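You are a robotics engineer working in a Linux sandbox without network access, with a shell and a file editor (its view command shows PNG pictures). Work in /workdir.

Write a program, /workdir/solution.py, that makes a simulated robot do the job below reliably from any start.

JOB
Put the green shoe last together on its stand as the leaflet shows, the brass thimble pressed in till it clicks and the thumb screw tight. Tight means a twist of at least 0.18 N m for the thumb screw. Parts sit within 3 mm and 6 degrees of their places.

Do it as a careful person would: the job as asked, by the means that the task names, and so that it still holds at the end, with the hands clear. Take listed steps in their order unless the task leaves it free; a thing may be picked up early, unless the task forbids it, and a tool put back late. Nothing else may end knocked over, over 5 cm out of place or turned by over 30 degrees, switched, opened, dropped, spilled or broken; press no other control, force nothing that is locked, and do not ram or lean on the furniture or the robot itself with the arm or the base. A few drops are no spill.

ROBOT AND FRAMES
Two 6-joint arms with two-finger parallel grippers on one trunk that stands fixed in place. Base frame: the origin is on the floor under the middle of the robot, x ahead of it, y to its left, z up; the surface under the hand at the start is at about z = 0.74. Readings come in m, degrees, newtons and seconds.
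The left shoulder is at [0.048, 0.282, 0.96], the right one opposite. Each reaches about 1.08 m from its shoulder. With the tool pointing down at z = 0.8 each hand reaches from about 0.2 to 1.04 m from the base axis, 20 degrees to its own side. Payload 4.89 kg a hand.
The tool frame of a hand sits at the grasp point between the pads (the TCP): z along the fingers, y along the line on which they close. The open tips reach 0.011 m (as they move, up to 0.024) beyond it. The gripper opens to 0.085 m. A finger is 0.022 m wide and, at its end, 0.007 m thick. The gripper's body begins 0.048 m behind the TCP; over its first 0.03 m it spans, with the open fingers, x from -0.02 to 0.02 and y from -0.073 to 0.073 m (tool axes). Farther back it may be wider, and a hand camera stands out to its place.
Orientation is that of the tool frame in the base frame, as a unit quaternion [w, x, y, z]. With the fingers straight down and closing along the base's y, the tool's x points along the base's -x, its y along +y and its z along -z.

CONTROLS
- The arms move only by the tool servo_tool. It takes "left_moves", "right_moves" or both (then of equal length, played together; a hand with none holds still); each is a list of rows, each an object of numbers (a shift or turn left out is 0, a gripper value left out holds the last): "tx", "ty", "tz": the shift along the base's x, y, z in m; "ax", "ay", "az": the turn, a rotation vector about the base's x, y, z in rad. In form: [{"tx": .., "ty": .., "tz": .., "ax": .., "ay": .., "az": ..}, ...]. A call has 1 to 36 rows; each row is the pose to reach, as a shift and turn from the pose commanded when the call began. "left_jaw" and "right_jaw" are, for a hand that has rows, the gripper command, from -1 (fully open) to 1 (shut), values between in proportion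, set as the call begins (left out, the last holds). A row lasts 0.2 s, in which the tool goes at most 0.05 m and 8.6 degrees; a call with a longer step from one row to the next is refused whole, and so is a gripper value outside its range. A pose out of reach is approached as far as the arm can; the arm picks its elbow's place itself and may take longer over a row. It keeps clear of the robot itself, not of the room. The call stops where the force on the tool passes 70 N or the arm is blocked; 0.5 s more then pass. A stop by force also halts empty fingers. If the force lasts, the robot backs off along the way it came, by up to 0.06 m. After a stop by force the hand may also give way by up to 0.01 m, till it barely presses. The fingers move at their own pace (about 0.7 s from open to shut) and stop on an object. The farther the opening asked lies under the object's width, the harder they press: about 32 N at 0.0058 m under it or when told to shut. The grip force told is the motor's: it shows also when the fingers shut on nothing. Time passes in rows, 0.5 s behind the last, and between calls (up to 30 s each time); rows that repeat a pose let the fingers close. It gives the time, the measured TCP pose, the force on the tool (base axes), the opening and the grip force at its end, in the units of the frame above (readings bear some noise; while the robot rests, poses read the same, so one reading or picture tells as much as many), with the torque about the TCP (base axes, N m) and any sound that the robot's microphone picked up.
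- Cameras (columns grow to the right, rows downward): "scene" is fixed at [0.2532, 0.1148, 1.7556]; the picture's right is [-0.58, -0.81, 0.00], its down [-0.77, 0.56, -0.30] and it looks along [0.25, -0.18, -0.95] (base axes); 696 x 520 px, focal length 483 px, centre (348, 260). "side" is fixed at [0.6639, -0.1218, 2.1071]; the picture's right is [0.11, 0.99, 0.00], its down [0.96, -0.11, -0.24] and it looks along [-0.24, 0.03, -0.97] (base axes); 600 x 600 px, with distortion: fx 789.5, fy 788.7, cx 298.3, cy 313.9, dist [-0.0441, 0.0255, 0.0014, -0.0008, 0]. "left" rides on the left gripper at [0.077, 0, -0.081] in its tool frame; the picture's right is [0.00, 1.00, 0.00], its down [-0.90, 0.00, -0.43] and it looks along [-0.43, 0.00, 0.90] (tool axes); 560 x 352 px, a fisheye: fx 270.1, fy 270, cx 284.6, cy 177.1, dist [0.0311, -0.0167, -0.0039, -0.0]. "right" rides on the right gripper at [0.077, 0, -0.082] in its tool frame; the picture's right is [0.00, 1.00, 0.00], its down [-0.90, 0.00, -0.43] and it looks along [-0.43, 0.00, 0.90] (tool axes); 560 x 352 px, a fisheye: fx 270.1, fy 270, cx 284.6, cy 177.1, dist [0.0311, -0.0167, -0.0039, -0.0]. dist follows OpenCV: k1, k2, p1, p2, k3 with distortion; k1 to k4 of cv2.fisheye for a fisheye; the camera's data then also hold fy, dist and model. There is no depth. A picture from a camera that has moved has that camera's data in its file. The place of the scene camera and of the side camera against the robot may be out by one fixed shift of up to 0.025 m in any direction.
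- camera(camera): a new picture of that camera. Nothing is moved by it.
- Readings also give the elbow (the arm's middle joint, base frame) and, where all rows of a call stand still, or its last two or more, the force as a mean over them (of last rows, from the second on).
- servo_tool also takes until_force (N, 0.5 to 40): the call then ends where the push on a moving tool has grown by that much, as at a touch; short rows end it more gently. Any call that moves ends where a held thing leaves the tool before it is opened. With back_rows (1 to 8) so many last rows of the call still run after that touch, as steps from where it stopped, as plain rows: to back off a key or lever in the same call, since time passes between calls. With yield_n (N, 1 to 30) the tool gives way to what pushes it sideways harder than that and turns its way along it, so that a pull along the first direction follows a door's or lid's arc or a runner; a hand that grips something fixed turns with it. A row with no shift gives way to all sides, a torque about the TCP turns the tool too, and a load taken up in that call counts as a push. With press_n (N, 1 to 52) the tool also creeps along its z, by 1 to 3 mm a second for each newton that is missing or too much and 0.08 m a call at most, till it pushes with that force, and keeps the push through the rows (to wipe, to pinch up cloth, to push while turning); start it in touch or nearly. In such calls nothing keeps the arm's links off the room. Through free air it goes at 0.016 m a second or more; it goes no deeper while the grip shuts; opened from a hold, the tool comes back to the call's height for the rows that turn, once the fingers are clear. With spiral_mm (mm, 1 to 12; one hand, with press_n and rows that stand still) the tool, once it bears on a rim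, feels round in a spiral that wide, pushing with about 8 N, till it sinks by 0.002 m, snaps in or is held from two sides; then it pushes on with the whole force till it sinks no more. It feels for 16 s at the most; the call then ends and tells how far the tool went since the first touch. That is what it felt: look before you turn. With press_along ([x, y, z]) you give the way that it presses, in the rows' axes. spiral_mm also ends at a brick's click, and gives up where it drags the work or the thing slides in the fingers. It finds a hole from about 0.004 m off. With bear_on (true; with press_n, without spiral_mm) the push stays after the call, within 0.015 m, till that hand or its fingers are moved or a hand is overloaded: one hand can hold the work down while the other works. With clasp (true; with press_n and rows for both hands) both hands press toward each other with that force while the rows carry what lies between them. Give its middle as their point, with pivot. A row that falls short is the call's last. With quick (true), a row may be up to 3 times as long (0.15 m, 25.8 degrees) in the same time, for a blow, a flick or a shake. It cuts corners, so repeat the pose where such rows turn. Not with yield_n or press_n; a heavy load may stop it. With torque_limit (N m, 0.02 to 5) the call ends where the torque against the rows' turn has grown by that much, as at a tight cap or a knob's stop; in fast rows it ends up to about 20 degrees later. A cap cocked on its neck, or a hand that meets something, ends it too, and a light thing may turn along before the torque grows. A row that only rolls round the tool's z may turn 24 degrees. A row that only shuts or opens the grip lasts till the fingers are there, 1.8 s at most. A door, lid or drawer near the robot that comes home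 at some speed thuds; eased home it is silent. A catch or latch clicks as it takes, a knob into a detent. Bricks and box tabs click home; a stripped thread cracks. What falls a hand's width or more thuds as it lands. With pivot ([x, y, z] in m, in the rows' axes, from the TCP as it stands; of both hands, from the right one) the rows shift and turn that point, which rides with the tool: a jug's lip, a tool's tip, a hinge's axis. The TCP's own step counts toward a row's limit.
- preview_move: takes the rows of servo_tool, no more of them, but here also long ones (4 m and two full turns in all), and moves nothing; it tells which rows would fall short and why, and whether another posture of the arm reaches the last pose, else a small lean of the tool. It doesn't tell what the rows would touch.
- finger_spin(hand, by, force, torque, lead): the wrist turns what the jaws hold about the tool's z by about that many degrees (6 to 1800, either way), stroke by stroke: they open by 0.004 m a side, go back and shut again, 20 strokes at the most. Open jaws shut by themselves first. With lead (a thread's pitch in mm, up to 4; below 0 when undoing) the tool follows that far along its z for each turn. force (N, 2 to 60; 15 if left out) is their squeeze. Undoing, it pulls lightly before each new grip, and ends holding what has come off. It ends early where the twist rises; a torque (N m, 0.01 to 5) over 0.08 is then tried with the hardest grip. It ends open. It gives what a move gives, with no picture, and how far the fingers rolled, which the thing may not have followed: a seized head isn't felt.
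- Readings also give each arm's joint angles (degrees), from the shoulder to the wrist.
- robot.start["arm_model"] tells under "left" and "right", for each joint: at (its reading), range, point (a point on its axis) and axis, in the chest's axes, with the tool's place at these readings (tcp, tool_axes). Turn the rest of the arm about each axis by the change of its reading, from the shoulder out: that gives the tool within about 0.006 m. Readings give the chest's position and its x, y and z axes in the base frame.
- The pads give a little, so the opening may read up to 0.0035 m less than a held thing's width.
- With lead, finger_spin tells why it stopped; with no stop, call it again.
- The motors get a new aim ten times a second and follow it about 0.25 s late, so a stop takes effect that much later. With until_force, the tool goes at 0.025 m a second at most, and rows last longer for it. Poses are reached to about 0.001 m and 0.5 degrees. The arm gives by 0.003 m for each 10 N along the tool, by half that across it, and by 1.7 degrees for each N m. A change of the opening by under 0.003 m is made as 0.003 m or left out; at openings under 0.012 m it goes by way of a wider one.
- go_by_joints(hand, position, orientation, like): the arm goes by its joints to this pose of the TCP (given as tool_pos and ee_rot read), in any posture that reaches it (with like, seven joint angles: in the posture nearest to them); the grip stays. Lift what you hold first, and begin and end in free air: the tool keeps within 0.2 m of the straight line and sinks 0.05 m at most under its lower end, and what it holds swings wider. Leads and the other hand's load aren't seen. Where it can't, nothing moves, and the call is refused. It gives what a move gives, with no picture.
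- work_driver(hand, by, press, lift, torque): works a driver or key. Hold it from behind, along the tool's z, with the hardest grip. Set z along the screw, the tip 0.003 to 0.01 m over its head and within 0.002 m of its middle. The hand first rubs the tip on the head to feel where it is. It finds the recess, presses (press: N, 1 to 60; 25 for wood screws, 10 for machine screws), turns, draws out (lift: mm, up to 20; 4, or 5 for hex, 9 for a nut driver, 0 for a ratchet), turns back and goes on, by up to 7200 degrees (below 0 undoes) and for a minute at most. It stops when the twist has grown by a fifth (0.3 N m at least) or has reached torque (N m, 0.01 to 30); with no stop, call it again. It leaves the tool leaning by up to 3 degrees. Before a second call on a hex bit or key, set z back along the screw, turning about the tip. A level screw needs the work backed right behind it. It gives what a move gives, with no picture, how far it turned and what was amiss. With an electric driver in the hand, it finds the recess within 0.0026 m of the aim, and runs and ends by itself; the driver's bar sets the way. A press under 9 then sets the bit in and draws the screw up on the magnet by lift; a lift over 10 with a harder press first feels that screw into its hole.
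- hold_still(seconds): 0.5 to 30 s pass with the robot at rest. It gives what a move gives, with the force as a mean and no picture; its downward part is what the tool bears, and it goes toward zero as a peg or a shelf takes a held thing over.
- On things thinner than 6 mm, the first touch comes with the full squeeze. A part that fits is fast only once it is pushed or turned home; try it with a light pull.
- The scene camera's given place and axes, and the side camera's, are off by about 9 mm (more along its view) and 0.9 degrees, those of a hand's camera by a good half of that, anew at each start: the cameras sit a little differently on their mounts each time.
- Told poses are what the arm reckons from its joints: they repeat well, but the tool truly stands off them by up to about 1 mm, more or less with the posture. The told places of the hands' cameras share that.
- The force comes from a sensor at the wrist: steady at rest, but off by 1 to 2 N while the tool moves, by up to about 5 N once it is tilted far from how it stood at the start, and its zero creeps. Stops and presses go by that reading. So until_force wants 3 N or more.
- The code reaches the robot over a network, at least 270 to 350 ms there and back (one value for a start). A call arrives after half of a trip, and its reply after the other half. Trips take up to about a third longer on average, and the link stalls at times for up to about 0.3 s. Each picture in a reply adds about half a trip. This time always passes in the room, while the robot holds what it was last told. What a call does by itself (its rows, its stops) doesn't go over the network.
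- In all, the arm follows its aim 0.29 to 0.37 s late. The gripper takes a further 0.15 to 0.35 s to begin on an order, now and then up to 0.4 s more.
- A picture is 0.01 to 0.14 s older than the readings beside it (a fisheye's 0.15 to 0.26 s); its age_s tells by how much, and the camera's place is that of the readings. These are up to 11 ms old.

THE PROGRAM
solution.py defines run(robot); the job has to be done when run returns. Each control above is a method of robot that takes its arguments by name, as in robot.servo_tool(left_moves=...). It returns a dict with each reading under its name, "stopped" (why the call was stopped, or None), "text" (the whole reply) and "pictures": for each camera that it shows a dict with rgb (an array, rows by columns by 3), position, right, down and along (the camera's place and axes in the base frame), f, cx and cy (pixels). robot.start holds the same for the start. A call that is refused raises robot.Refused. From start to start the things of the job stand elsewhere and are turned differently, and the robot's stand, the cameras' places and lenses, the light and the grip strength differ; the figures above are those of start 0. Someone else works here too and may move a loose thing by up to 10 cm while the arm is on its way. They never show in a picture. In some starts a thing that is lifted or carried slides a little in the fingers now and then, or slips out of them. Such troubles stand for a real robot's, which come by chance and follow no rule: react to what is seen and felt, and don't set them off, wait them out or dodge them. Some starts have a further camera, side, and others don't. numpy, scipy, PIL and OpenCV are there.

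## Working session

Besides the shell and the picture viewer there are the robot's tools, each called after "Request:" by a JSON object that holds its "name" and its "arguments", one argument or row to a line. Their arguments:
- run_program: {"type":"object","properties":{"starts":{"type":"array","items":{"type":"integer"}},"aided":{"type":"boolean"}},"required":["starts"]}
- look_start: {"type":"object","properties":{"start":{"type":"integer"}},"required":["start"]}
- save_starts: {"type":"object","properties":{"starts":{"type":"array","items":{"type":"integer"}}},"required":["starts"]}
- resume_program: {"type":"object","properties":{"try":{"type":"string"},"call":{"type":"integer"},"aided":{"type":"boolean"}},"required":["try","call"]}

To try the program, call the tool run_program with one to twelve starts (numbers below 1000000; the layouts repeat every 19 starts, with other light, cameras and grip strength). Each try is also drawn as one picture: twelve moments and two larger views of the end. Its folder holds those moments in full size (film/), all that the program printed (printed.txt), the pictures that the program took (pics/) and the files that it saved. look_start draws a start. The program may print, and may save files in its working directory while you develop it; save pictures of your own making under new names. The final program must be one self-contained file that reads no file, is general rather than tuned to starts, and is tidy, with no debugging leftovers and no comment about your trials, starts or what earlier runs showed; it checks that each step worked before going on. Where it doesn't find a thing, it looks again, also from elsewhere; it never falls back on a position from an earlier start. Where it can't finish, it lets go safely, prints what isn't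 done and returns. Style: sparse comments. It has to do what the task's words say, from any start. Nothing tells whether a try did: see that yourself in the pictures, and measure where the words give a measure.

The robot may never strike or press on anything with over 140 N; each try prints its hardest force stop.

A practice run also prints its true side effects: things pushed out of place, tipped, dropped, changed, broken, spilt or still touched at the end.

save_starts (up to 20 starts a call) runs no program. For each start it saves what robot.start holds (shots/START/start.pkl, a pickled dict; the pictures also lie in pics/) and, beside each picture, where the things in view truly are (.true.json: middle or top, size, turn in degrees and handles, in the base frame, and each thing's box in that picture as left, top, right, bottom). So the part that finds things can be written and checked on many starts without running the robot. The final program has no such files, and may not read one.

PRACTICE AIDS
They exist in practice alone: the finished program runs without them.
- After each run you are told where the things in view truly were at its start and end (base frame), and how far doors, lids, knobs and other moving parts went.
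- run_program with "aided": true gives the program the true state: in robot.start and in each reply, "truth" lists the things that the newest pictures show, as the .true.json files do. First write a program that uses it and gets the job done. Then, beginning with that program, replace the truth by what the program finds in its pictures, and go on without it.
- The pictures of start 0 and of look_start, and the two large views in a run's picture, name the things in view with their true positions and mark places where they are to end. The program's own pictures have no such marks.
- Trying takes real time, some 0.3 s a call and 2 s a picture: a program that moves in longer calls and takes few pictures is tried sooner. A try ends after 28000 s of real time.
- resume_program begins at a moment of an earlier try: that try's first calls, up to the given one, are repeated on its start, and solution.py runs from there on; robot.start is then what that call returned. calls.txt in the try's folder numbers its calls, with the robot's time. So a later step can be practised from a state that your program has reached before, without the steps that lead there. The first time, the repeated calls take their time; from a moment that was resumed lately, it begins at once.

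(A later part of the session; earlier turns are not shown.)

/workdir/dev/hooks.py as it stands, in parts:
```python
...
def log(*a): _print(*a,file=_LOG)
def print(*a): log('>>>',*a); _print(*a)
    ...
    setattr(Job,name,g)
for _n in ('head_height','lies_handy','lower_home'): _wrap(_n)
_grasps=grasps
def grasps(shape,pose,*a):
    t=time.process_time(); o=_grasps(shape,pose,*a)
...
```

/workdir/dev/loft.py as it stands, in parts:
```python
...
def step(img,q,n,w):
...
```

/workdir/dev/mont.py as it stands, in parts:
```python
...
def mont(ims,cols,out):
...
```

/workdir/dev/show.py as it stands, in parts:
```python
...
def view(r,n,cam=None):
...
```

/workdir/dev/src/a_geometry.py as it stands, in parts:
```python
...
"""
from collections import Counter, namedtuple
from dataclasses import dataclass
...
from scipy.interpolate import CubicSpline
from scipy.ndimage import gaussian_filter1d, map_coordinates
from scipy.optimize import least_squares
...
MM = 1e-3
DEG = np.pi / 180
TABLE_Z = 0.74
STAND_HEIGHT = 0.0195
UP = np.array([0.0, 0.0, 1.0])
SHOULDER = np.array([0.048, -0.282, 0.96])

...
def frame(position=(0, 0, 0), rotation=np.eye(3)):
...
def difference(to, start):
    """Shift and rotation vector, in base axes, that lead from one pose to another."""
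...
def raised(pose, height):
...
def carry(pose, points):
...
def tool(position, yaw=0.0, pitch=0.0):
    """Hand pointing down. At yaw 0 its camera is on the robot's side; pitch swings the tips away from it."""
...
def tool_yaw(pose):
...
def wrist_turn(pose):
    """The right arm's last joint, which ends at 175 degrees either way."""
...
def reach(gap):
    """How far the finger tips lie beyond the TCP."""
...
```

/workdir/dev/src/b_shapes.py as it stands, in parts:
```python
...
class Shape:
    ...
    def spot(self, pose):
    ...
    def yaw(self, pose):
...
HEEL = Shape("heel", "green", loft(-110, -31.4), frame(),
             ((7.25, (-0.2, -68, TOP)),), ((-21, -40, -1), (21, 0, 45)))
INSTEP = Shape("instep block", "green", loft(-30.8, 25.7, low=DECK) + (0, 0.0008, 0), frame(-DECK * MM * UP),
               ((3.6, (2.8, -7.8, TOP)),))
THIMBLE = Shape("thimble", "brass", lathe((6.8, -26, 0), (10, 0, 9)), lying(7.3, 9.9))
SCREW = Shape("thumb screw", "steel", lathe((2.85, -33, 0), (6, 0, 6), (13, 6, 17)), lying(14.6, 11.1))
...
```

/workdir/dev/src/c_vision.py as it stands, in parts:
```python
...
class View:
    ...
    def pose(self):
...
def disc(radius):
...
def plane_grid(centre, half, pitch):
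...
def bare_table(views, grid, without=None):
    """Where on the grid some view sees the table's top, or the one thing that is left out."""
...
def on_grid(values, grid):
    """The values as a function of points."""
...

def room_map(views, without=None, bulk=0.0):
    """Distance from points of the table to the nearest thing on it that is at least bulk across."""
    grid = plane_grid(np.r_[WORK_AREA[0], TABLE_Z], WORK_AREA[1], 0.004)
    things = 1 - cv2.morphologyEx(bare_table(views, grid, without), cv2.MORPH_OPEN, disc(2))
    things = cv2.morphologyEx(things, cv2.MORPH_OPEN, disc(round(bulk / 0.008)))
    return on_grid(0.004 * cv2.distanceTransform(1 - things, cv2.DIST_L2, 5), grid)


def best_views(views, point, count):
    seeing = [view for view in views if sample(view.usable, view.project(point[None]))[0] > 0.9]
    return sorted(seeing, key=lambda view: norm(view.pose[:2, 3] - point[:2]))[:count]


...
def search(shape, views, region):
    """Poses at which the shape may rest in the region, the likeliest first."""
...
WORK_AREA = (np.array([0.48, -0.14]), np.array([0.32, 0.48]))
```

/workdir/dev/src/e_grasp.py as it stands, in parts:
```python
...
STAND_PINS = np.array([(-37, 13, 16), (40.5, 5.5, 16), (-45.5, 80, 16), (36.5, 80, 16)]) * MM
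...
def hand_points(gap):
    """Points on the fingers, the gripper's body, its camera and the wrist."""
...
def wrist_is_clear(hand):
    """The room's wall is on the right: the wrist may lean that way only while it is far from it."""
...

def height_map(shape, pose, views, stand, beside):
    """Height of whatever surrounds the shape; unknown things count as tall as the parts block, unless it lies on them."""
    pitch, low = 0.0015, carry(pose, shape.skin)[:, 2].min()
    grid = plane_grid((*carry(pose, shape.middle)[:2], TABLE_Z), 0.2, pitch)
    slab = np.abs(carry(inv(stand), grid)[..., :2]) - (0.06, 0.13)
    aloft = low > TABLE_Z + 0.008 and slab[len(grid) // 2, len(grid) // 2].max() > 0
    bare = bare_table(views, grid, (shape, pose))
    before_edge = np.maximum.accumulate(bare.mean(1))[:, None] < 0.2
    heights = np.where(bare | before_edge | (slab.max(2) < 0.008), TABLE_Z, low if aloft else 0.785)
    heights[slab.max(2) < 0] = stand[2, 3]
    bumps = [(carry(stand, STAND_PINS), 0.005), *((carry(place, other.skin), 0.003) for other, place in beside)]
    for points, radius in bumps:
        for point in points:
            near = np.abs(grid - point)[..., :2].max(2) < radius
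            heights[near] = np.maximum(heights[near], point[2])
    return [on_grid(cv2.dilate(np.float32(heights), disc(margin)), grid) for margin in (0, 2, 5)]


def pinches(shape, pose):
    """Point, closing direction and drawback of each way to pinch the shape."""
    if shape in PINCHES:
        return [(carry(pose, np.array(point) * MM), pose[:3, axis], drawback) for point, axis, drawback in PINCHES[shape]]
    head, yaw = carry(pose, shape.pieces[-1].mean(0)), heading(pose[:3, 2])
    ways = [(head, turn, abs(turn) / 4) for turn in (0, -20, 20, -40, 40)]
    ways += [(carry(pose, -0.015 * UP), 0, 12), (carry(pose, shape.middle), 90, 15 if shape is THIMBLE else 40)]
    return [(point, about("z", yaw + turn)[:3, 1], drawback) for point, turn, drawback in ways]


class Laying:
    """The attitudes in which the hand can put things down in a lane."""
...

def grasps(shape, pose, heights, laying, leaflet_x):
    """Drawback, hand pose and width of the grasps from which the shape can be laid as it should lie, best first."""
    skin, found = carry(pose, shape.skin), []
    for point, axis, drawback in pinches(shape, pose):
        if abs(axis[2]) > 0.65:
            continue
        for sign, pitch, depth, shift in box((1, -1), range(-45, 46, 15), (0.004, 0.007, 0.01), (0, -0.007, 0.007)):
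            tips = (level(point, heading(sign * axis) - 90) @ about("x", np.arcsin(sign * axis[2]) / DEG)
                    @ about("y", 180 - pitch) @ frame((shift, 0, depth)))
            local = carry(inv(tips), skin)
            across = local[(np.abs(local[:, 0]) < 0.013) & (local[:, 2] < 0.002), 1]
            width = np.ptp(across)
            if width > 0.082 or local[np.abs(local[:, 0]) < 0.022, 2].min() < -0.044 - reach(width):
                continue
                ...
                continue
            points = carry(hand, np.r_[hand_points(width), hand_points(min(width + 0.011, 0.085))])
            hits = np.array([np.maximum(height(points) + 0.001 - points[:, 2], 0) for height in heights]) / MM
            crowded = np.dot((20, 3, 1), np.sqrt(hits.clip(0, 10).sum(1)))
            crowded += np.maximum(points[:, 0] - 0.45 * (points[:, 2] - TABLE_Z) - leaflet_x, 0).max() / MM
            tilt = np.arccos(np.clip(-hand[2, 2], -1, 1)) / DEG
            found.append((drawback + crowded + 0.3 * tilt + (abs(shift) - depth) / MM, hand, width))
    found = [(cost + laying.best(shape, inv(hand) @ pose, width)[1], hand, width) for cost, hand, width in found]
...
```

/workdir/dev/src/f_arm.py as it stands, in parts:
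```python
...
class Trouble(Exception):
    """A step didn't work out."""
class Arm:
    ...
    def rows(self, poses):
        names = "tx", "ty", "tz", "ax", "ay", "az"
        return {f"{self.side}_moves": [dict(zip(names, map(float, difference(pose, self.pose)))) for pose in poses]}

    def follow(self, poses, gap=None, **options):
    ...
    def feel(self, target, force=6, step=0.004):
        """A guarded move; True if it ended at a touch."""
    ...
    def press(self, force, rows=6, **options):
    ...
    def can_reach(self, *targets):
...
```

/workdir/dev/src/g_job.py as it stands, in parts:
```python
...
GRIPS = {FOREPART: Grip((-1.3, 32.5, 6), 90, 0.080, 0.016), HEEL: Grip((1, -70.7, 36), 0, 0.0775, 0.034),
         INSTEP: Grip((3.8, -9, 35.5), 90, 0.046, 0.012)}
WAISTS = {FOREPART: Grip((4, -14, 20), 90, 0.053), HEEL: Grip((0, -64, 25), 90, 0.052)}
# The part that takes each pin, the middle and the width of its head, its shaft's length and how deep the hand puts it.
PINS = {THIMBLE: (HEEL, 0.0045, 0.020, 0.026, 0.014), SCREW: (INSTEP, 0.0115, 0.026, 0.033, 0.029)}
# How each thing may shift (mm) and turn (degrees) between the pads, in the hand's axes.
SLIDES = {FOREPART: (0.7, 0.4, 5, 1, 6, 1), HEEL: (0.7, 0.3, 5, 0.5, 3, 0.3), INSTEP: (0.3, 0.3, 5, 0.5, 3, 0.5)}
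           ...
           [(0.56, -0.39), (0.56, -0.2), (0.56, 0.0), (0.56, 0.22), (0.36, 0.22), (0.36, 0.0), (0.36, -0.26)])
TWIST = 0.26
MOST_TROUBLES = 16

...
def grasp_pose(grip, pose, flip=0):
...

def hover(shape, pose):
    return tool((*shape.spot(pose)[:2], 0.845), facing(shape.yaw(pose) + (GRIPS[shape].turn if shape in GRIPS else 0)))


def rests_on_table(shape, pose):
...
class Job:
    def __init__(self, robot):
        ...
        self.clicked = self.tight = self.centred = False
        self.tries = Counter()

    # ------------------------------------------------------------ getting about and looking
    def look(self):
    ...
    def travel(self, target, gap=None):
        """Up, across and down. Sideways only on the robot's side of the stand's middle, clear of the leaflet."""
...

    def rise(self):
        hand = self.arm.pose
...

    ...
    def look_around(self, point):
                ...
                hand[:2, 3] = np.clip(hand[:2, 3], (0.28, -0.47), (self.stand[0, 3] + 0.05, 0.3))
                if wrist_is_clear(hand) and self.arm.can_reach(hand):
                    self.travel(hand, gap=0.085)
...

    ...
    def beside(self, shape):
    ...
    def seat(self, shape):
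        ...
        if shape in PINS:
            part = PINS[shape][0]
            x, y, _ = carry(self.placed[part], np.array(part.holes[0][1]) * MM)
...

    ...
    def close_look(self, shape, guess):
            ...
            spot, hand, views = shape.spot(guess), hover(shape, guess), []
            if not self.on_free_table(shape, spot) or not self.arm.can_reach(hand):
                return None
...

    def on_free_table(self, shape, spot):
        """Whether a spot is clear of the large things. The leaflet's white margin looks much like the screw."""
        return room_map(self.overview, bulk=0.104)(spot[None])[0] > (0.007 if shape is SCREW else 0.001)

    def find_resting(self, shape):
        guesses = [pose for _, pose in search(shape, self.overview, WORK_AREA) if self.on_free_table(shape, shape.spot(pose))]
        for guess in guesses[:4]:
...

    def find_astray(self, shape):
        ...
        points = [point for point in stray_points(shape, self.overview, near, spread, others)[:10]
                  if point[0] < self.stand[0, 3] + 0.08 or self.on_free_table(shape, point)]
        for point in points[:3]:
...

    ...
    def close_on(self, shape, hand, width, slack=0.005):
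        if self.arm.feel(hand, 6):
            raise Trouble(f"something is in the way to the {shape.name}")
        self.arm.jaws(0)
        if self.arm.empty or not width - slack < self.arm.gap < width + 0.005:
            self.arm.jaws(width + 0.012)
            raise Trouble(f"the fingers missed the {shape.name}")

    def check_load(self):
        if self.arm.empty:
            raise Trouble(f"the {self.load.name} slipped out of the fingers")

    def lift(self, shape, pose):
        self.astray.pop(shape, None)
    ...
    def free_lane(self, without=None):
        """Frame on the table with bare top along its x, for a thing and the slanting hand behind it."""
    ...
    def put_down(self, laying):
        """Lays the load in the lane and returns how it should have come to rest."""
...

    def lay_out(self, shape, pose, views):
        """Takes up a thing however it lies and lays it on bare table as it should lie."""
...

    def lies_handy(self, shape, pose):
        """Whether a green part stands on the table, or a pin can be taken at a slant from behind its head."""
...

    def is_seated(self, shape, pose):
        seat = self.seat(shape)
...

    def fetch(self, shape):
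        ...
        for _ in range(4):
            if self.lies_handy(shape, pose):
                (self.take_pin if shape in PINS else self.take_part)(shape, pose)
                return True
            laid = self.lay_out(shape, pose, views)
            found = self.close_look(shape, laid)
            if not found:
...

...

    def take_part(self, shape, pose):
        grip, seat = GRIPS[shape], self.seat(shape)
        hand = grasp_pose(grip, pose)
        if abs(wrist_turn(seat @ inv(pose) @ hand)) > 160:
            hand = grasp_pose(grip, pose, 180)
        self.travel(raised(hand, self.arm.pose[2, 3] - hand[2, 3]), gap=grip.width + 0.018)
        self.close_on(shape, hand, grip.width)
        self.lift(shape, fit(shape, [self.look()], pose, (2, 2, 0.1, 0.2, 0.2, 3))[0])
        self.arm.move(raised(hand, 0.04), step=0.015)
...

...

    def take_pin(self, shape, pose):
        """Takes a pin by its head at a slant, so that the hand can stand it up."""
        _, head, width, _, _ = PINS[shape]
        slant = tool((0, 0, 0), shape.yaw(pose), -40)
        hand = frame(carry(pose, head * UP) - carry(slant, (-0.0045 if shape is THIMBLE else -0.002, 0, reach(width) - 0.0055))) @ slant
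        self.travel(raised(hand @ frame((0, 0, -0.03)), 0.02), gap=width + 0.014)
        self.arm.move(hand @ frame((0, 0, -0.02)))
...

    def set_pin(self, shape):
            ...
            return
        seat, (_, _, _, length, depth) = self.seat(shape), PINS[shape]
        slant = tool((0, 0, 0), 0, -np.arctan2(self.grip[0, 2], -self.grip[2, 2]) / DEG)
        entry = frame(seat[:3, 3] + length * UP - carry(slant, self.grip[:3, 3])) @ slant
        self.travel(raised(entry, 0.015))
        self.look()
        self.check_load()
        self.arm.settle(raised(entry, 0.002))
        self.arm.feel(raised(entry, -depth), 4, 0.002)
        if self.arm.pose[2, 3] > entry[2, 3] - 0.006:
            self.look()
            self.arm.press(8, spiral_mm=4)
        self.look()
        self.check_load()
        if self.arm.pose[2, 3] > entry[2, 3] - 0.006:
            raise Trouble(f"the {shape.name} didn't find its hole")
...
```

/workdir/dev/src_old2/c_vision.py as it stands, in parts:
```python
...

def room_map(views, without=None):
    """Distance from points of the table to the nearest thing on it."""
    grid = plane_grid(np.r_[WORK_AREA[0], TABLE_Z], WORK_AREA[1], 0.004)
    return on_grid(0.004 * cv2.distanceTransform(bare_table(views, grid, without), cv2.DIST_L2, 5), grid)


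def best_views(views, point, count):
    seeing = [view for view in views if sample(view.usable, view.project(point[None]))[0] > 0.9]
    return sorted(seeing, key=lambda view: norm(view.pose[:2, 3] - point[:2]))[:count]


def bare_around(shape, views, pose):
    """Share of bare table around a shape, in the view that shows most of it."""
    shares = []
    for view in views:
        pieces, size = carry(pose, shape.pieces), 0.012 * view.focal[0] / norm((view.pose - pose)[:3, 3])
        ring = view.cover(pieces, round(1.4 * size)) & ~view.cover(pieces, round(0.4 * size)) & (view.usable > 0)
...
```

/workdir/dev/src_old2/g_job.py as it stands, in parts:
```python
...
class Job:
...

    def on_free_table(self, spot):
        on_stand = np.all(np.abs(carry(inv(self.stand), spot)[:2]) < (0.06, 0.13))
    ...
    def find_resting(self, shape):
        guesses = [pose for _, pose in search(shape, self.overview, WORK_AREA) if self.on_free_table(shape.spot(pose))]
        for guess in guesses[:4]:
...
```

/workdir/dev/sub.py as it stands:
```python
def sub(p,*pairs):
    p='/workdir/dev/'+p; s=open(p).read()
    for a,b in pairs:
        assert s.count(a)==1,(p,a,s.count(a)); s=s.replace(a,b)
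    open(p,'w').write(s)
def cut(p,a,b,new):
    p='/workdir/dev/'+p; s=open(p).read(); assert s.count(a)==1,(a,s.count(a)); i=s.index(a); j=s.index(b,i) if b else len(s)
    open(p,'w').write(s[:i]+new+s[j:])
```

```bash
cd /workdir/dev; python - <<'P'
from sub import *
sub('src/a_geometry.py',("from scipy.ndimage import gaussian_filter1d, map_coordinates","from scipy.ndimage import gaussian_filter1d, grey_closing, map_coordinates"),
("from collections import Counter, namedtuple","from collections import namedtuple"),
("STAND_HEIGHT = 0.0195\n","STAND_HEIGHT = 0.0195\nLEAFLET_LEAN = 0.55\n"))
cut('src/c_vision.py','def room_map(','def best_views(','''def room_map(views, without=None):
    """Distance from points of the table to the nearest thing on it."""
    grid = plane_grid(np.r_[WORK_AREA[0], TABLE_Z], WORK_AREA[1], 0.004)
    return on_grid(0.004 * cv2.distanceTransform(bare_table(views, grid, without), cv2.DIST_L2, 5), grid)


def leaflet_depth(views, stand, points):
    """How far points lie behind the face of a leaflet: these are the wide things that reach to the table's back."""
    grid = plane_grid(np.r_[WORK_AREA[0], TABLE_Z], WORK_AREA[1], 0.004)
    things = (cv2.morphologyEx(bare_table(views, grid), cv2.MORPH_OPEN, disc(1)) == 0) & (grid[..., 0] > stand[0, 3] + 0.07)
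    _, labels = cv2.connectedComponents(np.uint8(things))
    foot = grey_closing(np.where(things & np.isin(labels, labels[-1]), grid[..., 0], 1).min(0), 30)
    return points[..., 0] - np.interp(points[..., 1], grid[0, :, 1], foot) - LEAFLET_LEAN * (points[..., 2] - TABLE_Z)


''')
sub('src/f_arm.py',('''        names = "tx", "ty", "tz", "ax", "ay", "az"
        return {f"{self.side}_moves": [dict(zip(names, map(float, difference(pose, self.pose)))) for pose in poses]}
''','''        steps = np.array([difference(pose, self.pose) for pose in poses])
        for last, turn in zip(steps[:, 3:], steps[1:, 3:]):
            if norm(turn - last) > np.pi:
                turn *= 1 - 2 * np.pi / norm(turn)
        return {f"{self.side}_moves": [dict(zip(("tx", "ty", "tz", "ax", "ay", "az"), step)) for step in steps.tolist()]}
'''))
cut('src/e_grasp.py','def height_map(','def pinches(','''def height_map(shape, pose, views, stand, beside, leaflet):
    """Height of whatever surrounds the shape; unknown things count as tall as the parts block, unless it lies on them."""
    pitch, low = 0.0015, carry(pose, shape.skin)[:, 2].min()
    grid = plane_grid(shape.spot(pose), 0.2, pitch)
    slab = off_stand(stand, grid)
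    aloft = low > TABLE_Z + 0.008 and off_stand(stand, shape.spot(pose)) > 0
    bare = bare_table(views, grid, (shape, pose))
    before_edge = np.maximum.accumulate(bare.mean(1))[:, None] < 0.2
    heights = np.where(bare | before_edge | (slab < 0.008), TABLE_Z, low if aloft else 0.785)
    heights[slab < 0] = stand[2, 3]
    heights = np.maximum(heights, TABLE_Z + leaflet(grid) / LEAFLET_LEAN)
    bumps = [(carry(stand, STAND_PINS), 0.005), *((carry(place, other.skin), 0.003) for other, place in beside)]
    for points, radius in bumps:
        for point in points:
            near = np.abs(grid - point)[..., :2].max(2) < radius
            heights[near] = np.maximum(heights[near], point[2])
    return [on_grid(cv2.dilate(np.float32(heights), disc(margin)), grid) for margin in (0, 2, 5)]


def crowding(hand, width, heights):
    """Drawback of a grasp for touching what surrounds the thing, or for coming near it."""
    points = carry(hand, np.r_[hand_points(width), hand_points(min(width + 0.011, 0.085))])
    hits = np.array([np.maximum(height(points) + 0.001 - points[:, 2], 0) for height in heights]) / MM
    return np.dot((20, 3, 1), np.sqrt(hits.clip(0, 10).sum(1)))


''')
sub('src/e_grasp.py',("def grasps(shape, pose, heights, laying, leaflet_x):","def grasps(shape, pose, heights, laying):"),
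('''            points = carry(hand, np.r_[hand_points(width), hand_points(min(width + 0.011, 0.085))])
            hits = np.array([np.maximum(height(points) + 0.001 - points[:, 2], 0) for height in heights]) / MM
            crowded = np.dot((20, 3, 1), np.sqrt(hits.clip(0, 10).sum(1)))
            crowded += np.maximum(points[:, 0] - 0.45 * (points[:, 2] - TABLE_Z) - leaflet_x, 0).max() / MM
''',''),
("found.append((drawback + crowded + 0.3","found.append((drawback + crowding(hand, width, heights) + 0.3"),
("def height_map(",'''def off_stand(stand, points):
    return (np.abs(carry(inv(stand), points)[..., :2]) - (0.06, 0.13)).max(-1)


def height_map('''))
sub('src/g_job.py',
("        self.tries = Counter()\n","        self.failed_grasps = []\n"),
("if wrist_is_clear(hand) and self.arm.can_reach(hand):","if wrist_is_clear(hand) and self.can_go(hand):"),
("if not self.on_free_table(shape, spot) or not self.arm.can_reach(hand):","if not self.on_free_table(shape, spot) or not self.can_go(hand):"),
("    def rise(self):",'''    def leaflet(self, points):
        return leaflet_depth(self.overview, self.stand, points)

    def can_go(self, hand):
        return self.leaflet(carry(hand, hand_points(0.08))).max() < 0 and self.arm.can_reach(hand)

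    def rise(self):'''),
("""                  if point[0] < self.stand[0, 3] + 0.08 or self.on_free_table(shape, point)]""","""                  if self.leaflet(point * (1, 1, 0) + TABLE_Z * UP) < -0.003]"""),
("""        if self.arm.feel(hand, 6):
            raise Trouble(f"something is in the way to the {shape.name}")
""","""        self.failed_grasps.append(hand)
        if self.arm.feel(hand, 6):
            raise Trouble(f"something is in the way to the {shape.name}")
"""),
("""            raise Trouble(f"the fingers missed the {shape.name}")
""","""            raise Trouble(f"the fingers missed the {shape.name}")
        self.failed_grasps.clear()

    def is_untried(self, hand):
        steps = (difference(hand, other) for other in self.failed_grasps)
        return all(norm(step[:3]) > 0.012 or norm(step[3:]) > 18 * DEG for step in steps)
"""))
cut('src/g_job.py','    def on_free_table(','    def find_resting(','''    def on_free_table(self, shape, spot):
        """The leaflet's drawings look much like the parts, and its white margin like the screw."""
        return off_stand(self.stand, spot) > 0 and self.leaflet(spot) < -0.007

''')
sub('src/g_job.py',("def on_free_table(self, shape, spot)","def on_free_table(self, spot)"),("self.on_free_table(shape, spot)","self.on_free_table(spot)"),("self.on_free_table(shape, shape.spot(pose))","self.on_free_table(shape.spot(pose))"))
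cut('src/g_job.py','    def lay_out(','    def is_seated(','''    def lay_out(self, shape, pose, heights):
        """Takes up a thing however it lies and lays it on bare table as it should lie."""
        laying = Laying(self.free_lane((shape, pose)))
        options = [(hand, width) for _, hand, width in grasps(shape, pose, heights, laying) if self.is_untried(hand)]
        for hand, width in options[:60]:
            if self.arm.can_reach(hand @ frame((0, 0, -0.055)), hand):
                self.travel(hand @ frame((0, 0, -0.055)), gap=min(width + 0.011, 0.085))
                self.close_on(shape, hand, width, slack=width)
                self.lift(shape, pose)
                return self.put_down(laying)
        self.failed_grasps.clear()
        raise Trouble(f"the {shape.name} can't be grasped")

    def handy_grasp(self, shape, pose, heights):
        """The grasp from which a thing can go straight to its place, if it lies so."""
        if shape in GRIPS:
            hand = grasp_pose(GRIPS[shape], pose)
            if abs(wrist_turn(self.seat(shape) @ inv(pose) @ hand)) > 160:
                hand = grasp_pose(GRIPS[shape], pose, 180)
        else:
            hand = slanted_grasp(shape, pose)
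            if abs(wrist_turn(hand)) > 150 or not wrist_is_clear(hand) or crowding(hand, PINS[shape].width, heights) > 5:
                return None
        return hand if rests_on_table(shape, pose) and self.is_untried(hand) and self.can_go(raised(hand, 0.06)) else None

''')
sub('src/g_job.py',
("""            if self.lies_handy(shape, pose):
                (self.take_pin if shape in PINS else self.take_part)(shape, pose)
                return True
            laid = self.lay_out(shape, pose, views)
""","""            views += best_views(self.overview, shape.spot(pose), 3)
            heights = height_map(shape, pose, views, self.stand, self.beside(shape), self.leaflet)
            hand = self.handy_grasp(shape, pose, heights)
            if hand is not None:
                (self.take_pin if shape in PINS else self.take_part)(shape, pose, hand)
                return True
            laid = self.lay_out(shape, pose, heights)
"""),
("""    def take_part(self, shape, pose):
        grip, seat = GRIPS[shape], self.seat(shape)
        hand = grasp_pose(grip, pose)
        if abs(wrist_turn(seat @ inv(pose) @ hand)) > 160:
            hand = grasp_pose(grip, pose, 180)
        self.travel(raised(hand, self.arm.pose[2, 3] - hand[2, 3]), gap=grip.width + 0.018)
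        self.close_on(shape, hand, grip.width)
""","""    def take_part(self, shape, pose, hand):
        self.travel(raised(hand, HOVER_Z - hand[2, 3]), gap=GRIPS[shape].width + 0.018)
        self.close_on(shape, hand, GRIPS[shape].width)
"""),
('''    def take_pin(self, shape, pose):
        """Takes a pin by its head at a slant, so that the hand can stand it up."""
        _, head, width, _, _ = PINS[shape]
        slant = tool((0, 0, 0), shape.yaw(pose), -40)
        hand = frame(carry(pose, head * UP) - carry(slant, (-0.0045 if shape is THIMBLE else -0.002, 0, reach(width) - 0.0055))) @ slant
''','''    def take_pin(self, shape, pose, hand):
        width = PINS[shape].width
'''),
("def hover(shape, pose):\n    return tool((*shape.spot(pose)[:2], 0.845),",'''def slanted_grasp(shape, pose):
    """Takes a lying pin by its head at a slant, so that the hand can stand it up."""
    pin, slant = PINS[shape], tool((0, 0, 0), shape.yaw(pose), -40)
    return frame(carry(pose, pin.head * UP) - carry(slant, (-pin.aside, 0, reach(pin.width) - 0.0055))) @ slant


def hover(shape, pose):
    return tool((*shape.spot(pose)[:2], HOVER_Z),'''),
("""# The part that takes each pin, the middle and the width of its head, its shaft's length and how deep the hand puts it.
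PINS = {THIMBLE: (HEEL, 0.0045, 0.020, 0.026, 0.014), SCREW: (INSTEP, 0.0115, 0.026, 0.033, 0.029)}
""","""# The part that takes a pin, its head's middle, width and offset on the pads, its shaft's length and how deep it is put.
Pin = namedtuple("Pin", "part head width aside length depth")
PINS = {THIMBLE: Pin(HEEL, 0.0045, 0.020, 0.0045, 0.026, 0.014), SCREW: Pin(INSTEP, 0.0115, 0.026, 0.002, 0.033, 0.029)}
"""),
("part = PINS[shape][0]","part = PINS[shape].part"),
("seat, (_, _, _, length, depth) = self.seat(shape), PINS[shape]","seat, pin = self.seat(shape), PINS[shape]"),
("+ length * UP","+ pin.length * UP"),("raised(entry, -depth)","raised(entry, -pin.depth)"),
("TWIST = 0.26\n","HOVER_Z = 0.845\nTWIST = 0.26\n"))
sub('hooks.py',("('head_height','lies_handy','lower_home')","('head_height','lower_home')"),
("_grasps=grasps\n","""_crowding=crowding
def crowding(*a):
    c=_crowding(*a)
    if sys._getframe(1).f_code.co_name=='handy_grasp': log(f'  crowding {c:.1f} yaw {tool_yaw(a[0]):.0f}')
    return c
_grasps=grasps
"""))
P
python - <<'P'
from tsc import *
ims=[]
for r in sorted(glob.glob('/workdir/runs/020*'))[:6]+sorted(glob.glob('/workdir/runs/021*')):
    v=view(r,15); ov=[view(r,k,v.camera) for k in v.d['overview']]; stand=v.d['stand']
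    grid=plane_grid(np.r_[WORK_AREA[0],TABLE_Z],WORK_AREA[1],0.004)
    bare=bare_table(ov,grid); t=time.time(); big=leaflet_depth(ov,stand,grid)>0; t=time.time()-t
    im=np.dstack([bare*200,bare*200*~big,np.maximum(bare*200,big*160)]).astype(np.uint8)
    ims.append(cv2.resize(im[::-1,::-1],None,fx=1.2,fy=1.2,interpolation=cv2.INTER_NEAREST))
print(t); mont(ims,4,'/workdir/view/a.png')
P
./lg.sh 021_start30 . 46 62; ./lg.sh 021_start35 . 50 66
```

```text
0.020308732986450195
 locate thumb screw sure=0.61 at [ 277.6 -177. 740. ] yaw -161.2 moved 0
 lies_handy -> 0.0
 grasps thumb screw n=567 0.3s [(-10, 19, 0, 26), (-7, 19, 0, 26), (-4, 19, 0, 26), (-3, 19, 0, 26)]
 438s close_on<lay_out [] off=[0. 0. 0.1] z=0.7674 F=[0.0, 0.5, 1.0] gap=0.0256 
 451s put_down<lay_out [4] STOP off=[ 0.5 -0.1 2.1] z=0.7674 F=[0.2, 0.7, 0.6] gap=0.0256 
>>> Trouble: the thumb screw didn't stay as it was laid
 fit stand inspect<work share=1.00 change=[-0.1 -0.2 -2.3 -0. -0. -0. ] on stand=[-0.1 -0.2 -2.3 -0. -0. -0. ]
 fit forepart inspect<work share=0.88 change=[-0.1 -0.1 -0. -0.1 -0. -0.1] on stand=[-0.1 1.1 0.5 0.1 -0. -0.1]
 fit heel inspect<work share=0.92 change=[-0.1 -0.4 -0. 0. 0.1 -0.1] on stand=[ 0.5 0.1 1.3 -0.2 -0.2 0.9]
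 fit instep block inspect<work share=1.00 change=[-0.1 -0.2 -0.4 0. 0. -0. ] on stand=[ 0. 0.8 0.1 0. 0. -0.1]
 stray_points thumb screw near [ 440. -390. 740.] [[440.0, -398.0, 750.0], [524.0, -150.0, 766.0], [524.0, -210.0, 758.0]]
 stray_points thumb screw near [ 440. -398. 750.] [[436.0, -378.0, 766.0]]
 locate_stray thumb screw sure=0.66 middle [ 439.3 -390.6 750.4] z-axis [-0.02 0.96 0.29] y-axis [ 0.96 -0.06 0.26] low 0.7405 TRUE [0.44, -0.392, 0.749] tilt 75
 locate thimble sure=0.76 at [ 421.9 -439. 740. ] yaw -106.6 moved 1
 lies_handy -> 0.0
 grasps thimble n=468 0.3s [(-2, 73, 0, 20), (-2, -107, 0, 20), (-2, 93, 0, 22), (-2, -87, 0, 22)]
 402s close_on<lay_out [] off=[0. 0. 0.] z=0.7667 F=[-1.4, -0.3, -0.1] gap=0.0208 
 418s put_down<lay_out [4] STOP off=[ 0.3 -0.4 2.1] z=0.7670 F=[-0.3, -0.8, -0.1] gap=0.0208 
>>> Trouble: the thimble didn't stay as it was laid
 fit stand inspect<work share=0.97 change=[ 0.1 0.2 -3. 0. 0. 0. ] on stand=[ 0.1 0.2 -3. 0. 0. 0. ]
 fit forepart inspect<work share=0.84 change=[ 0.1 -0. 0.3 -0.1 -0. -0.1] on stand=[-0.6 0.1 1.4 -0.3 0. -0.7]
 fit heel inspect<work share=0.77 change=[ 0.1 0.1 0.1 -0. -0. -0. ] on stand=[-0.6 -0.2 1.5 -0.3 0.2 0. ]
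 fit instep block inspect<work share=0.78 change=[ 0.1 0.2 0.1 -0. -0. 0. ] on stand=[-0.8 0. 0.3 -0. 0. -0.3]
 stray_points thimble near [ 440. -390. 740.] [[440.0, -386.0, 750.0], [420.0, -282.0, 830.0]]
 stray_points thimble near [ 440. -386. 750.] [[440.0, -386.0, 750.0]]
 locate_stray thimble sure=0.99 middle [ 440.9 -390.1 748.9] z-axis [0.25 0.96 0.16] y-axis [-0.26 -0.09 0.96] low 0.7394 TRUE [0.441, -0.39, 0.749] tilt 82
```

View /workdir/view/a.png

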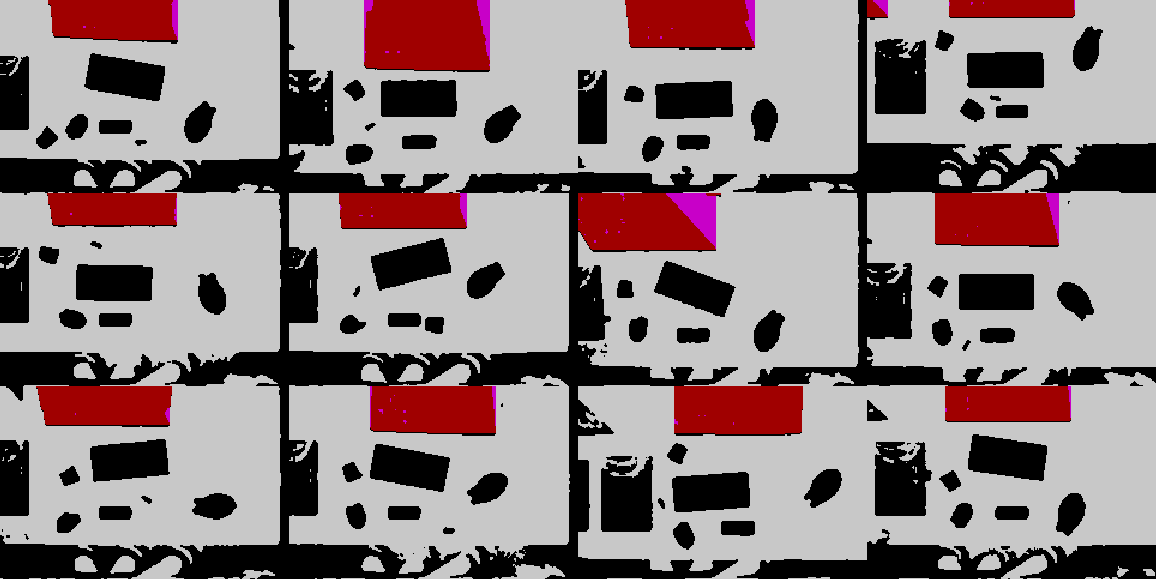

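```bash
cd /workdir/dev; python - <<'P'
from sub import *
sub('src/c_vision.py',("    foot = grey_closing(np.where(things & np.isin(labels, labels[-1]), grid[..., 0], 1).min(0), 30)\n",
"""    border = np.r_[labels[-1], labels[grid[:, 0, 0] > stand[0, 3] + 0.17, -1]]
    foot = grey_closing(np.where(things & np.isin(labels, border), grid[..., 0], 1).min(0), 30)
"""))
P
for s in 29 32 37 30 33 35; do echo "== $s"; ./lg.sh 021_start$s 'set_pin|close_on<take_pin|head_height ->' | cut -c1-150; done
```

```text
== 29
 502s close_on<take_pin [6] off=[-0.3 -0.4 0.4] z=0.7680 F=[-1.7, 0.6, -1.0] gap=0.0345 stops so far: 1, the hardest at 70 N 
 505s close_on<take_pin [] off=[-0.1 0.1 0. ] z=0.7680 F=[-1.5, 0.6, -0.9] gap=0.0208 stops so far: 1, the hardest at 70 N 
 513s travel<set_pin [] off=[ 0.2 -0.2 0. ] z=0.8751 F=[-0.9, 2.1, -0.6] gap=0.0204 stops so far: 1, the hardest at 70 N 
 look 70 set_pin<press_thimble T [ 2.8 -0.8 27.5] tilt 1 yaw-hand -23
 516s set_pin<press_thimble [] off=[ 0.3 -0.3 0.1] z=0.8622 F=[-0.7, 1.3, -0.4] gap=0.0204 stops so far: 1, the hardest at 70 N 
 517s set_pin<press_thimble [] off=[-0.5 0.4 0. ] z=0.8621 F=[-0.7, 1.4, -0.5] gap=0.0204 stops so far: 1, the hardest at 70 N 
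 519s set_pin<press_thimble [] off=[ 0.5 -0.3 -0.1] z=0.8620 F=[-0.3, 2.0, -0.6] gap=0.0204 stops so far: 1, the hardest at 70 N 
 521s set_pin<press_thimble [4] STOP off=[0.1 0.1 9.4] z=0.8555 F=[-0.8, 2.2, -0.3] gap=0.0204 stops so far: 1, the hardest at 70 N 
 look 71 set_pin<press_thimble T [ 2.3 -0.1 27.1] tilt 1 yaw-hand -23
 540s set_pin<press_thimble [8] spiral off=[ -0.1 0.3 -12.9] z=0.8426 F=[-0.7, -2.6, 9.2] gap=0.0204 the right tool went since the first touch: [-0.00
 look 72 set_pin<press_thimble T [ 2.5 -0.1 27.3] tilt 1 yaw-hand -23
 543s let_go<set_pin [] off=[-0.1 0. 0. ] z=0.8426 F=[-0.6, 1.9, -0.5] gap=0.0331 stops so far: 1, the hardest at 70 N 
 545s let_go<set_pin [] off=[-0.7 0.3 -3.9] z=0.8642 F=[-0.1, 1.7, -0.3] gap=0.0331 stops so far: 1, the hardest at 70 N 
 547s let_go<set_pin [] off=[0.1 0.7 0.3] z=0.8684 F=[-0.4, 2.0, -0.9] gap=0.0331 stops so far: 1, the hardest at 70 N 
 head_height -> 0.0087
 671s close_on<take_pin [6] off=[0.2 0.2 0.3] z=0.7692 F=[-1.4, 1.8, -0.9] gap=0.04 stops so far: 1, the hardest at 70 N 
 674s close_on<take_pin [] off=[ 0. 0.1 -0.1] z=0.7691 F=[-0.9, 1.5, -1.0] gap=0.026 stops so far: 1, the hardest at 70 N 
 682s travel<set_pin [] off=[-0.1 0.2 0.6] z=0.8934 F=[-0.5, 2.0, -0.7] gap=0.0256 stops so far: 1, the hardest at 70 N 
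 look 84 set_pin<tighten_screw T [ 8.4 -0.2 35.1] tilt 1 yaw-hand 141
 685s set_pin<tighten_screw [] off=[-0.1 0.3 0.2] z=0.8800 F=[-0.6, 1.7, -0.7] gap=0.0256 stops so far: 1, the hardest at 70 N 
 686s set_pin<tighten_screw [] off=[-0.1 0.2 0.1] z=0.8799 F=[-0.7, 1.9, -0.5] gap=0.0256 stops so far: 1, the hardest at 70 N 
 690s set_pin<tighten_screw [4] off=[-0.5 -0.5 -0.4] z=0.8484 F=[-0.3, 2.0, -1.5] gap=0.0256 stops so far: 1, the hardest at 70 N 
 look 85 set_pin<tighten_screw T [ 9. -0.9 34.7] tilt 1 yaw-hand 141
 694s let_go<set_pin [] off=[0.3 0.1 0. ] z=0.8484 F=[-0.2, 1.8, -0.2] gap=0.0384 stops so far: 1, the hardest at 70 N 
 696s let_go<set_pin [] off=[ 0.2 0.3 -0.2] z=0.8766 F=[-0.3, 1.6, 0.0] gap=0.0384 stops so far: 1, the hardest at 70 N 
 head_height -> 0.0203
 head_height -> 0.0139
== 32
 326s close_on<take_pin [] off=[0. 0.1 0.1] z=0.7680 F=[5.3, -2.3, -2.4] gap=0.0209 
 look 43 set_pin<press_thimble T [ 3.8 -0.1 27.5] tilt 1 yaw-hand 89
 look 44 set_pin<press_thimble T [ 3.5 0.1 28.2] tilt 1 yaw-hand 89
 head_height -> 0.0089
 479s close_on<take_pin [] off=[0. 0.1 0.1] z=0.7689 F=[4.8, -2.4, -3.3] gap=0.0252 
 look 56 set_pin<tighten_screw T [ 8.9 -0.5 33.1] tilt 1 yaw-hand 162
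 495s set_pin<tighten_screw [4] STOP off=[ 0.4 0.4 26. ] z=0.8744 F=[1.0, 0.2, -1.8] gap=0.0252 
 look 57 set_pin<tighten_screw T [ 8.8 -0. 33.5] tilt 1 yaw-hand 162
 508s set_pin<tighten_screw [8] spiral STOP off=[ -6.1 4.4 -27. ] z=0.8474 F=[1.2, -1.3, -0.1] gap=0.0252 the right tool went since the first touch: [
 look 58 set_pin<tighten_screw T [ 9.1 -0.1 33.4] tilt 0 yaw-hand 162
 head_height -> 0.0203
 head_height -> 0.0145
== 37
 426s close_on<take_pin [] off=[ 0. 0. -0.1] z=0.7672 F=[0.0, 0.3, -0.8] gap=0.0209 
 look 59 set_pin<press_thimble T [ 5.5 0. 27.2] tilt 1 yaw-hand -30
 look 60 set_pin<press_thimble T [ 5. -0. 27.6] tilt 1 yaw-hand -30
 head_height -> 0.0088
 573s close_on<take_pin [] off=[-0.1 0.1 0. ] z=0.7687 F=[-0.6, 0.8, 0.2] gap=0.0251 
 look 72 set_pin<tighten_screw T [10.2 -0.2 37.7] tilt 1 yaw-hand 164
 588s set_pin<tighten_screw [4] STOP off=[-0.1 0.2 29.9] z=0.8781 F=[0.0, 0.3, -0.3] gap=0.0251 
 look 73 set_pin<tighten_screw T [10.4 -0.6 36.9] tilt 1 yaw-hand 164
 608s set_pin<tighten_screw [8] spiral off=[ 0.5 -1.4 -27.4] z=0.8507 F=[-0.2, -3.0, 9.0] gap=0.0251 the right tool went since the first touch: [-0.00
 look 74 set_pin<tighten_screw T [10. -0.7 36.8] tilt 0 yaw-hand 165
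 head_height -> 0.0204
 head_height -> 0.0147
== 30
 331s close_on<take_pin [] off=[0. 0.1 0.1] z=0.7669 F=[-1.6, 1.8, -1.9] gap=0.0209 
 look 43 set_pin<press_thimble T [ 4.1 -0.2 27.4] tilt 1 yaw-hand 89
 look 44 set_pin<press_thimble T [ 3.5 -0.3 27.4] tilt 1 yaw-hand 89
 head_height -> 0.0084
 550s close_on<take_pin [] off=[ 0.1 -1. -0.2] z=0.7690 F=[-1.2, 1.8, -2.1] gap=0.0259 
 look 70 set_pin<tighten_screw T [ 8.1 -0.3 34.1] tilt 0 yaw-hand -118
 look 71 set_pin<tighten_screw T [ 8.6 -0.7 34.1] tilt 0 yaw-hand -118
 head_height -> 0.02
 head_height -> 0.0141
== 33
 331s close_on<take_pin [] off=[-0.1 0. 0. ] z=0.7670 F=[-0.7, 0.4, -0.2] gap=0.0208 
 look 44 set_pin<press_thimble T [ 5. 0. 27.1] tilt 0 yaw-hand 90
 look 45 set_pin<press_thimble T [ 5.3 -0.1 27.3] tilt 1 yaw-hand 90
 head_height -> 0.009
 488s close_on<take_pin [] off=[0. 0.1 0. ] z=0.7692 F=[-0.9, 0.2, 0.0] gap=0.026 
 look 57 set_pin<tighten_screw T [10. -0.3 34.3] tilt 0 yaw-hand -180
 look 58 set_pin<tighten_screw T [ 9.1 0.3 34.7] tilt 0 yaw-hand -180
 head_height -> 0.0205
 head_height -> 0.0146
== 35
 514s close_on<take_pin [] off=[ 0. 0.1 -0.1] z=0.7673 F=[-0.6, -0.9, -1.7] gap=0.0208 
 look 73 set_pin<press_thimble T [ 5.3 -0. 26.3] tilt 1 yaw-hand -96
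 look 74 set_pin<press_thimble T [ 5.3 0.2 26.7] tilt 0 yaw-hand -96
 head_height -> 0.0099
 662s close_on<take_pin [] off=[ 0. 0. -0.1] z=0.7688 F=[-1.5, -0.7, -0.8] gap=0.026 
 look 86 set_pin<tighten_screw T [10.1 0.5 34.4] tilt 1 yaw-hand 169
 look 87 set_pin<tighten_screw T [10.2 0.3 34.1] tilt 0 yaw-hand 169
 head_height -> 0.0214
 head_height -> 0.0154
```

```bash
cd /workdir/dev; grep -h " spiral" ../runs/021*/log.txt ../runs/018*/log.txt ../runs/017*/log.txt| cut -c1-420 | sed 's/the right tool went since the first touch/WENT/'; ./lg.sh 021_start32 'inspect|centre' 58 70
```

```text
  540s set_pin<press_thimble [8] spiral ok=True off=[ -0.1   0.3 -12.9] z=0.8426 F=[-0.7, -2.6, 9.2] gap=0.0204 WENT: [-0.0002, 0.0002, -0.0001] stops so far: 1, the hardest at 70 N 
  508s set_pin<tighten_screw [8] spiral ok=False off=[ -6.1   4.4 -27. ] z=0.8474 F=[1.2, -1.3, -0.1] gap=0.0252 WENT: [-0.0061, 0.0045, -0.0011] stopped in row 6 (right hand): it sank and bears again, or is held from two sides; the commanded pose is now the measured one 
  160s lower_home<g [10] spiral ok=False off=[ -0.5   0.2 -31.9] z=0.8170 F=[-1.2, -0.5, -0.4] gap=0.0788 WENT: [-0.0005, 0.0001, -0.0318] stopped in row 6 (right hand): it sank and bears again, or is held from two sides; the commanded pose is now the measured one 
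  608s set_pin<tighten_screw [8] spiral ok=True off=[  0.5  -1.4 -27.4] z=0.8507 F=[-0.2, -3.0, 9.0] gap=0.0251 WENT: [-0.0003, -0.0012, -0.0004] 
  111s lower_home<g [10] spiral ok=True off=[ 1.  -2.3 -6. ] z=0.7757 F=[-10.3, -11.3, 5.9] gap=0.0787 WENT: [0.0008, -0.0021, -0.0002] 
  100s lower_home<g [10] spiral ok=False off=[ 0.6 -2.2 -5.4] z=0.7782 F=[1.1, 0.2, -2.2] gap=0.078 WENT: [0.0007, -0.0021, -0.0044] stopped in row 6 (right hand): it sank and bears again, or is held from two sides; the commanded pose is now the measured one 
  294s lower_home<g [10] spiral ok=False off=[  1.    0.6 -33.1] z=0.8076 F=[-0.8, 0.1, 1.1] gap=0.0788 WENT: [0.0009, 0.0003, -0.0328] stopped in row 6 (right hand): it sank and bears again, or is held from two sides; the commanded pose is now the measured one 
  854s set_pin<tighten_screw [8] spiral ok=False off=[ -5.2  -0.1 -27.4] z=0.8512 F=[-0.5, 0.2, 3.2] gap=0.0252 WENT: [-0.005, -0.0001, -0.0272] stopped in row 6 (right hand): it sank and bears again, or is held from two sides; the commanded pose is now the measured one 
  198s lower_home<g [10] spiral ok=False off=[ -2.2   0.5 -32.2] z=0.8203 F=[-0.5, 1.7, 1.2] gap=0.0776 WENT: [-0.0022, 0.0, -0.032] stopped in row 6 (right hand): it sank and bears again, or is held from two sides; the commanded pose is now the measured one 
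 fit stand inspect<centre_last share=1.00 change=[-0.1 -0. -3. 0.1 -0. 0. ] on stand=[-0.1 -0. -3. 0.1 -0. 0. ]
 fit forepart inspect<centre_last share=0.89 change=[-1.7 1.2 -0.3 -0.2 -0. -1.6] on stand=[-0.7 0.8 0.1 -0.4 -0.1 -1.3]
 fit heel inspect<centre_last share=0.87 change=[-5.5 0.4 0.4 0. 0. -1.6] on stand=[-3.3 -0.7 1.5 -0.1 -0.2 -1.1]
 742s close_on<centre_last [] off=[ 0. -0.2 0.8] z=0.8062 F=[0.2, -0.1, 3.2] gap=0.0511 
 fit stand inspect<centre_last share=1.00 change=[ 0. -0. -2.9 0.1 0. -0. ] on stand=[ 0. -0. -2.9 0.1 0. -0. ]
 fit forepart inspect<centre_last share=0.86 change=[-0.2 0.6 0.2 -0.1 -0. 0.5] on stand=[-0.8 1.4 0.3 -0.5 -0.1 -0.8]
 fit heel inspect<centre_last share=0.84 change=[ 0.2 0.8 1.2 0. -0. 0.7] on stand=[ 0.2 0.9 1.2 0. -0. 0.7]
 778s close_on<centre_last [] off=[-0.2 0. 0.1] z=0.8001 F=[1.1, 0.1, 0.4] gap=0.0527 
 fit stand inspect<centre_last share=1.00 change=[-0.1 0.1 -3.1 0.1 0. 0. ] on stand=[-0.1 0.1 -3.1 0.1 0. 0. ]
 fit forepart inspect<centre_last share=0.89 change=[-0.3 0.6 0.2 -0.2 -0.1 0.1] on stand=[-0.2 0.5 0.2 -0.2 -0.1 0. ]
 fit heel inspect<centre_last share=0.84 change=[-0. -0.1 0.3 -0. -0. 0.1] on stand=[ 0.3 0.7 1.5 -0. -0.1 0.8]
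```

```bash
cd /workdir/dev; python - <<'P'
from sub import *
sub('src/g_job.py',("""        self.travel(raised(entry, 0.015))
        self.look()
        self.check_load()
""","""        self.travel(raised(entry, 0.015))
        self.check_load()
"""),
("""        if self.arm.pose[2, 3] > entry[2, 3] - 0.006:
            self.look()
            self.arm.press(8, spiral_mm=4)
        self.look()
        self.check_load()
""","""        for options in ({}, {"spiral_mm": 4}):
            if self.arm.pose[2, 3] > entry[2, 3] - 0.006:
                self.arm.press(8, **options)
        self.check_load()
"""))
P
cat > drops.py <<'E'
import sys,glob,re
for r in sorted(sum((glob.glob(f'/workdir/runs/{a}*') for a in sys.argv[1:]),[])):
    L=open(r+'/log.txt').read().split('\n')
    for k,l in enumerate(L):
        if l.startswith('>>>') and re.search('left the tool|slipped|DROP',l):
            near=next((x for x in L[k:] if 'stray_points' in x),''); m=re.match(r'  stray_points (.*) near (\[[^]]*\])',near)
            end=next((j for j in range(k+1,len(L)) if L[j].startswith('>>>') or 'close_on' in L[j] and 'gap=0.0' in L[j] and '[]' in L[j]),len(L)-1)
            t=[re.search(r'sure=(\S+)',x)[1]+' '+x[x.index('TRUE'):] if 'TRUE' in x else re.search(r'sure=(\S+)',x)[1]+'?' for x in L[k:end] if 'locate_stray' in x]
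            print(r.split('/')[-1],L[k-1].split()[1][:22],m and m[1],m and re.sub(r'[. ]+',' ',m[2]),'->',t[-1:] ,len(t),L[end][:50] if L[end].startswith('>>>') else '')
E
python drops.py 015 016 017 018 021 | cut -c1-200
```

```text
015_start3 fit_part<work forepart [ 468 -280 765 ] -> [] 0 >>> Trouble: the forepart slipped out of the finge
015_start3 put_down<free_hand forepart [ 468 -280 765 ] -> ['0.86 TRUE [0.568, -0.162, 0.78] tilt 0'] 1 
015_start4 take_part<fetch forepart [ 326 -282 766 ] -> [] 0 >>> Trouble: the forepart slipped out of the finge
015_start4 Trouble: forepart [ 326 -282 766 ] -> [] 0 >>> Trouble: the hand can't reach its aim
017_start4 travel<fit_part forepart [ 479 -250 842 ] -> ['0.95 TRUE [0.469, -0.311, 0.762] tilt 0'] 1 
018_start10 travel<put_down thimble [392 166 867 ] -> ['0.98 TRUE [0.297, 0.288, 0.751] tilt 73'] 1 >>> Trouble: the hand can't reach its aim
018_start3 travel<fit_part heel [543 -52 869 ] -> ['0.57 TRUE [0.467, -0.061, 0.772] tilt 117'] 1 
018_start3 travel<set_pin thumb screw [ 442 -363 905 ] -> ['0.58 TRUE [0.438, -0.405, 0.749] tilt 75'] 1 
018_start4 travel<fit_part forepart [502 -69 820 ] -> ['0.86 TRUE [0.502, -0.08, 0.78] tilt 0'] 1 
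018_start4 travel<fit_part instep block [481 162 862 ] -> ['0.58 TRUE [0.441, 0.119, 0.759] tilt 120'] 1 
021_start29 travel<put_down thimble [ 440 -333 870 ] -> ['0.97 TRUE [0.427, -0.486, 0.757] tilt 0'] 1 
021_start35 travel<put_down thimble [ 440 -390 797 ] -> ['0.89 TRUE [0.422, -0.439, 0.749] tilt 82'] 1 
021_start37 travel<put_down thimble [485 14 865 ] -> ['0.91 TRUE [0.363, 0.033, 0.749] tilt 82'] 1 
```

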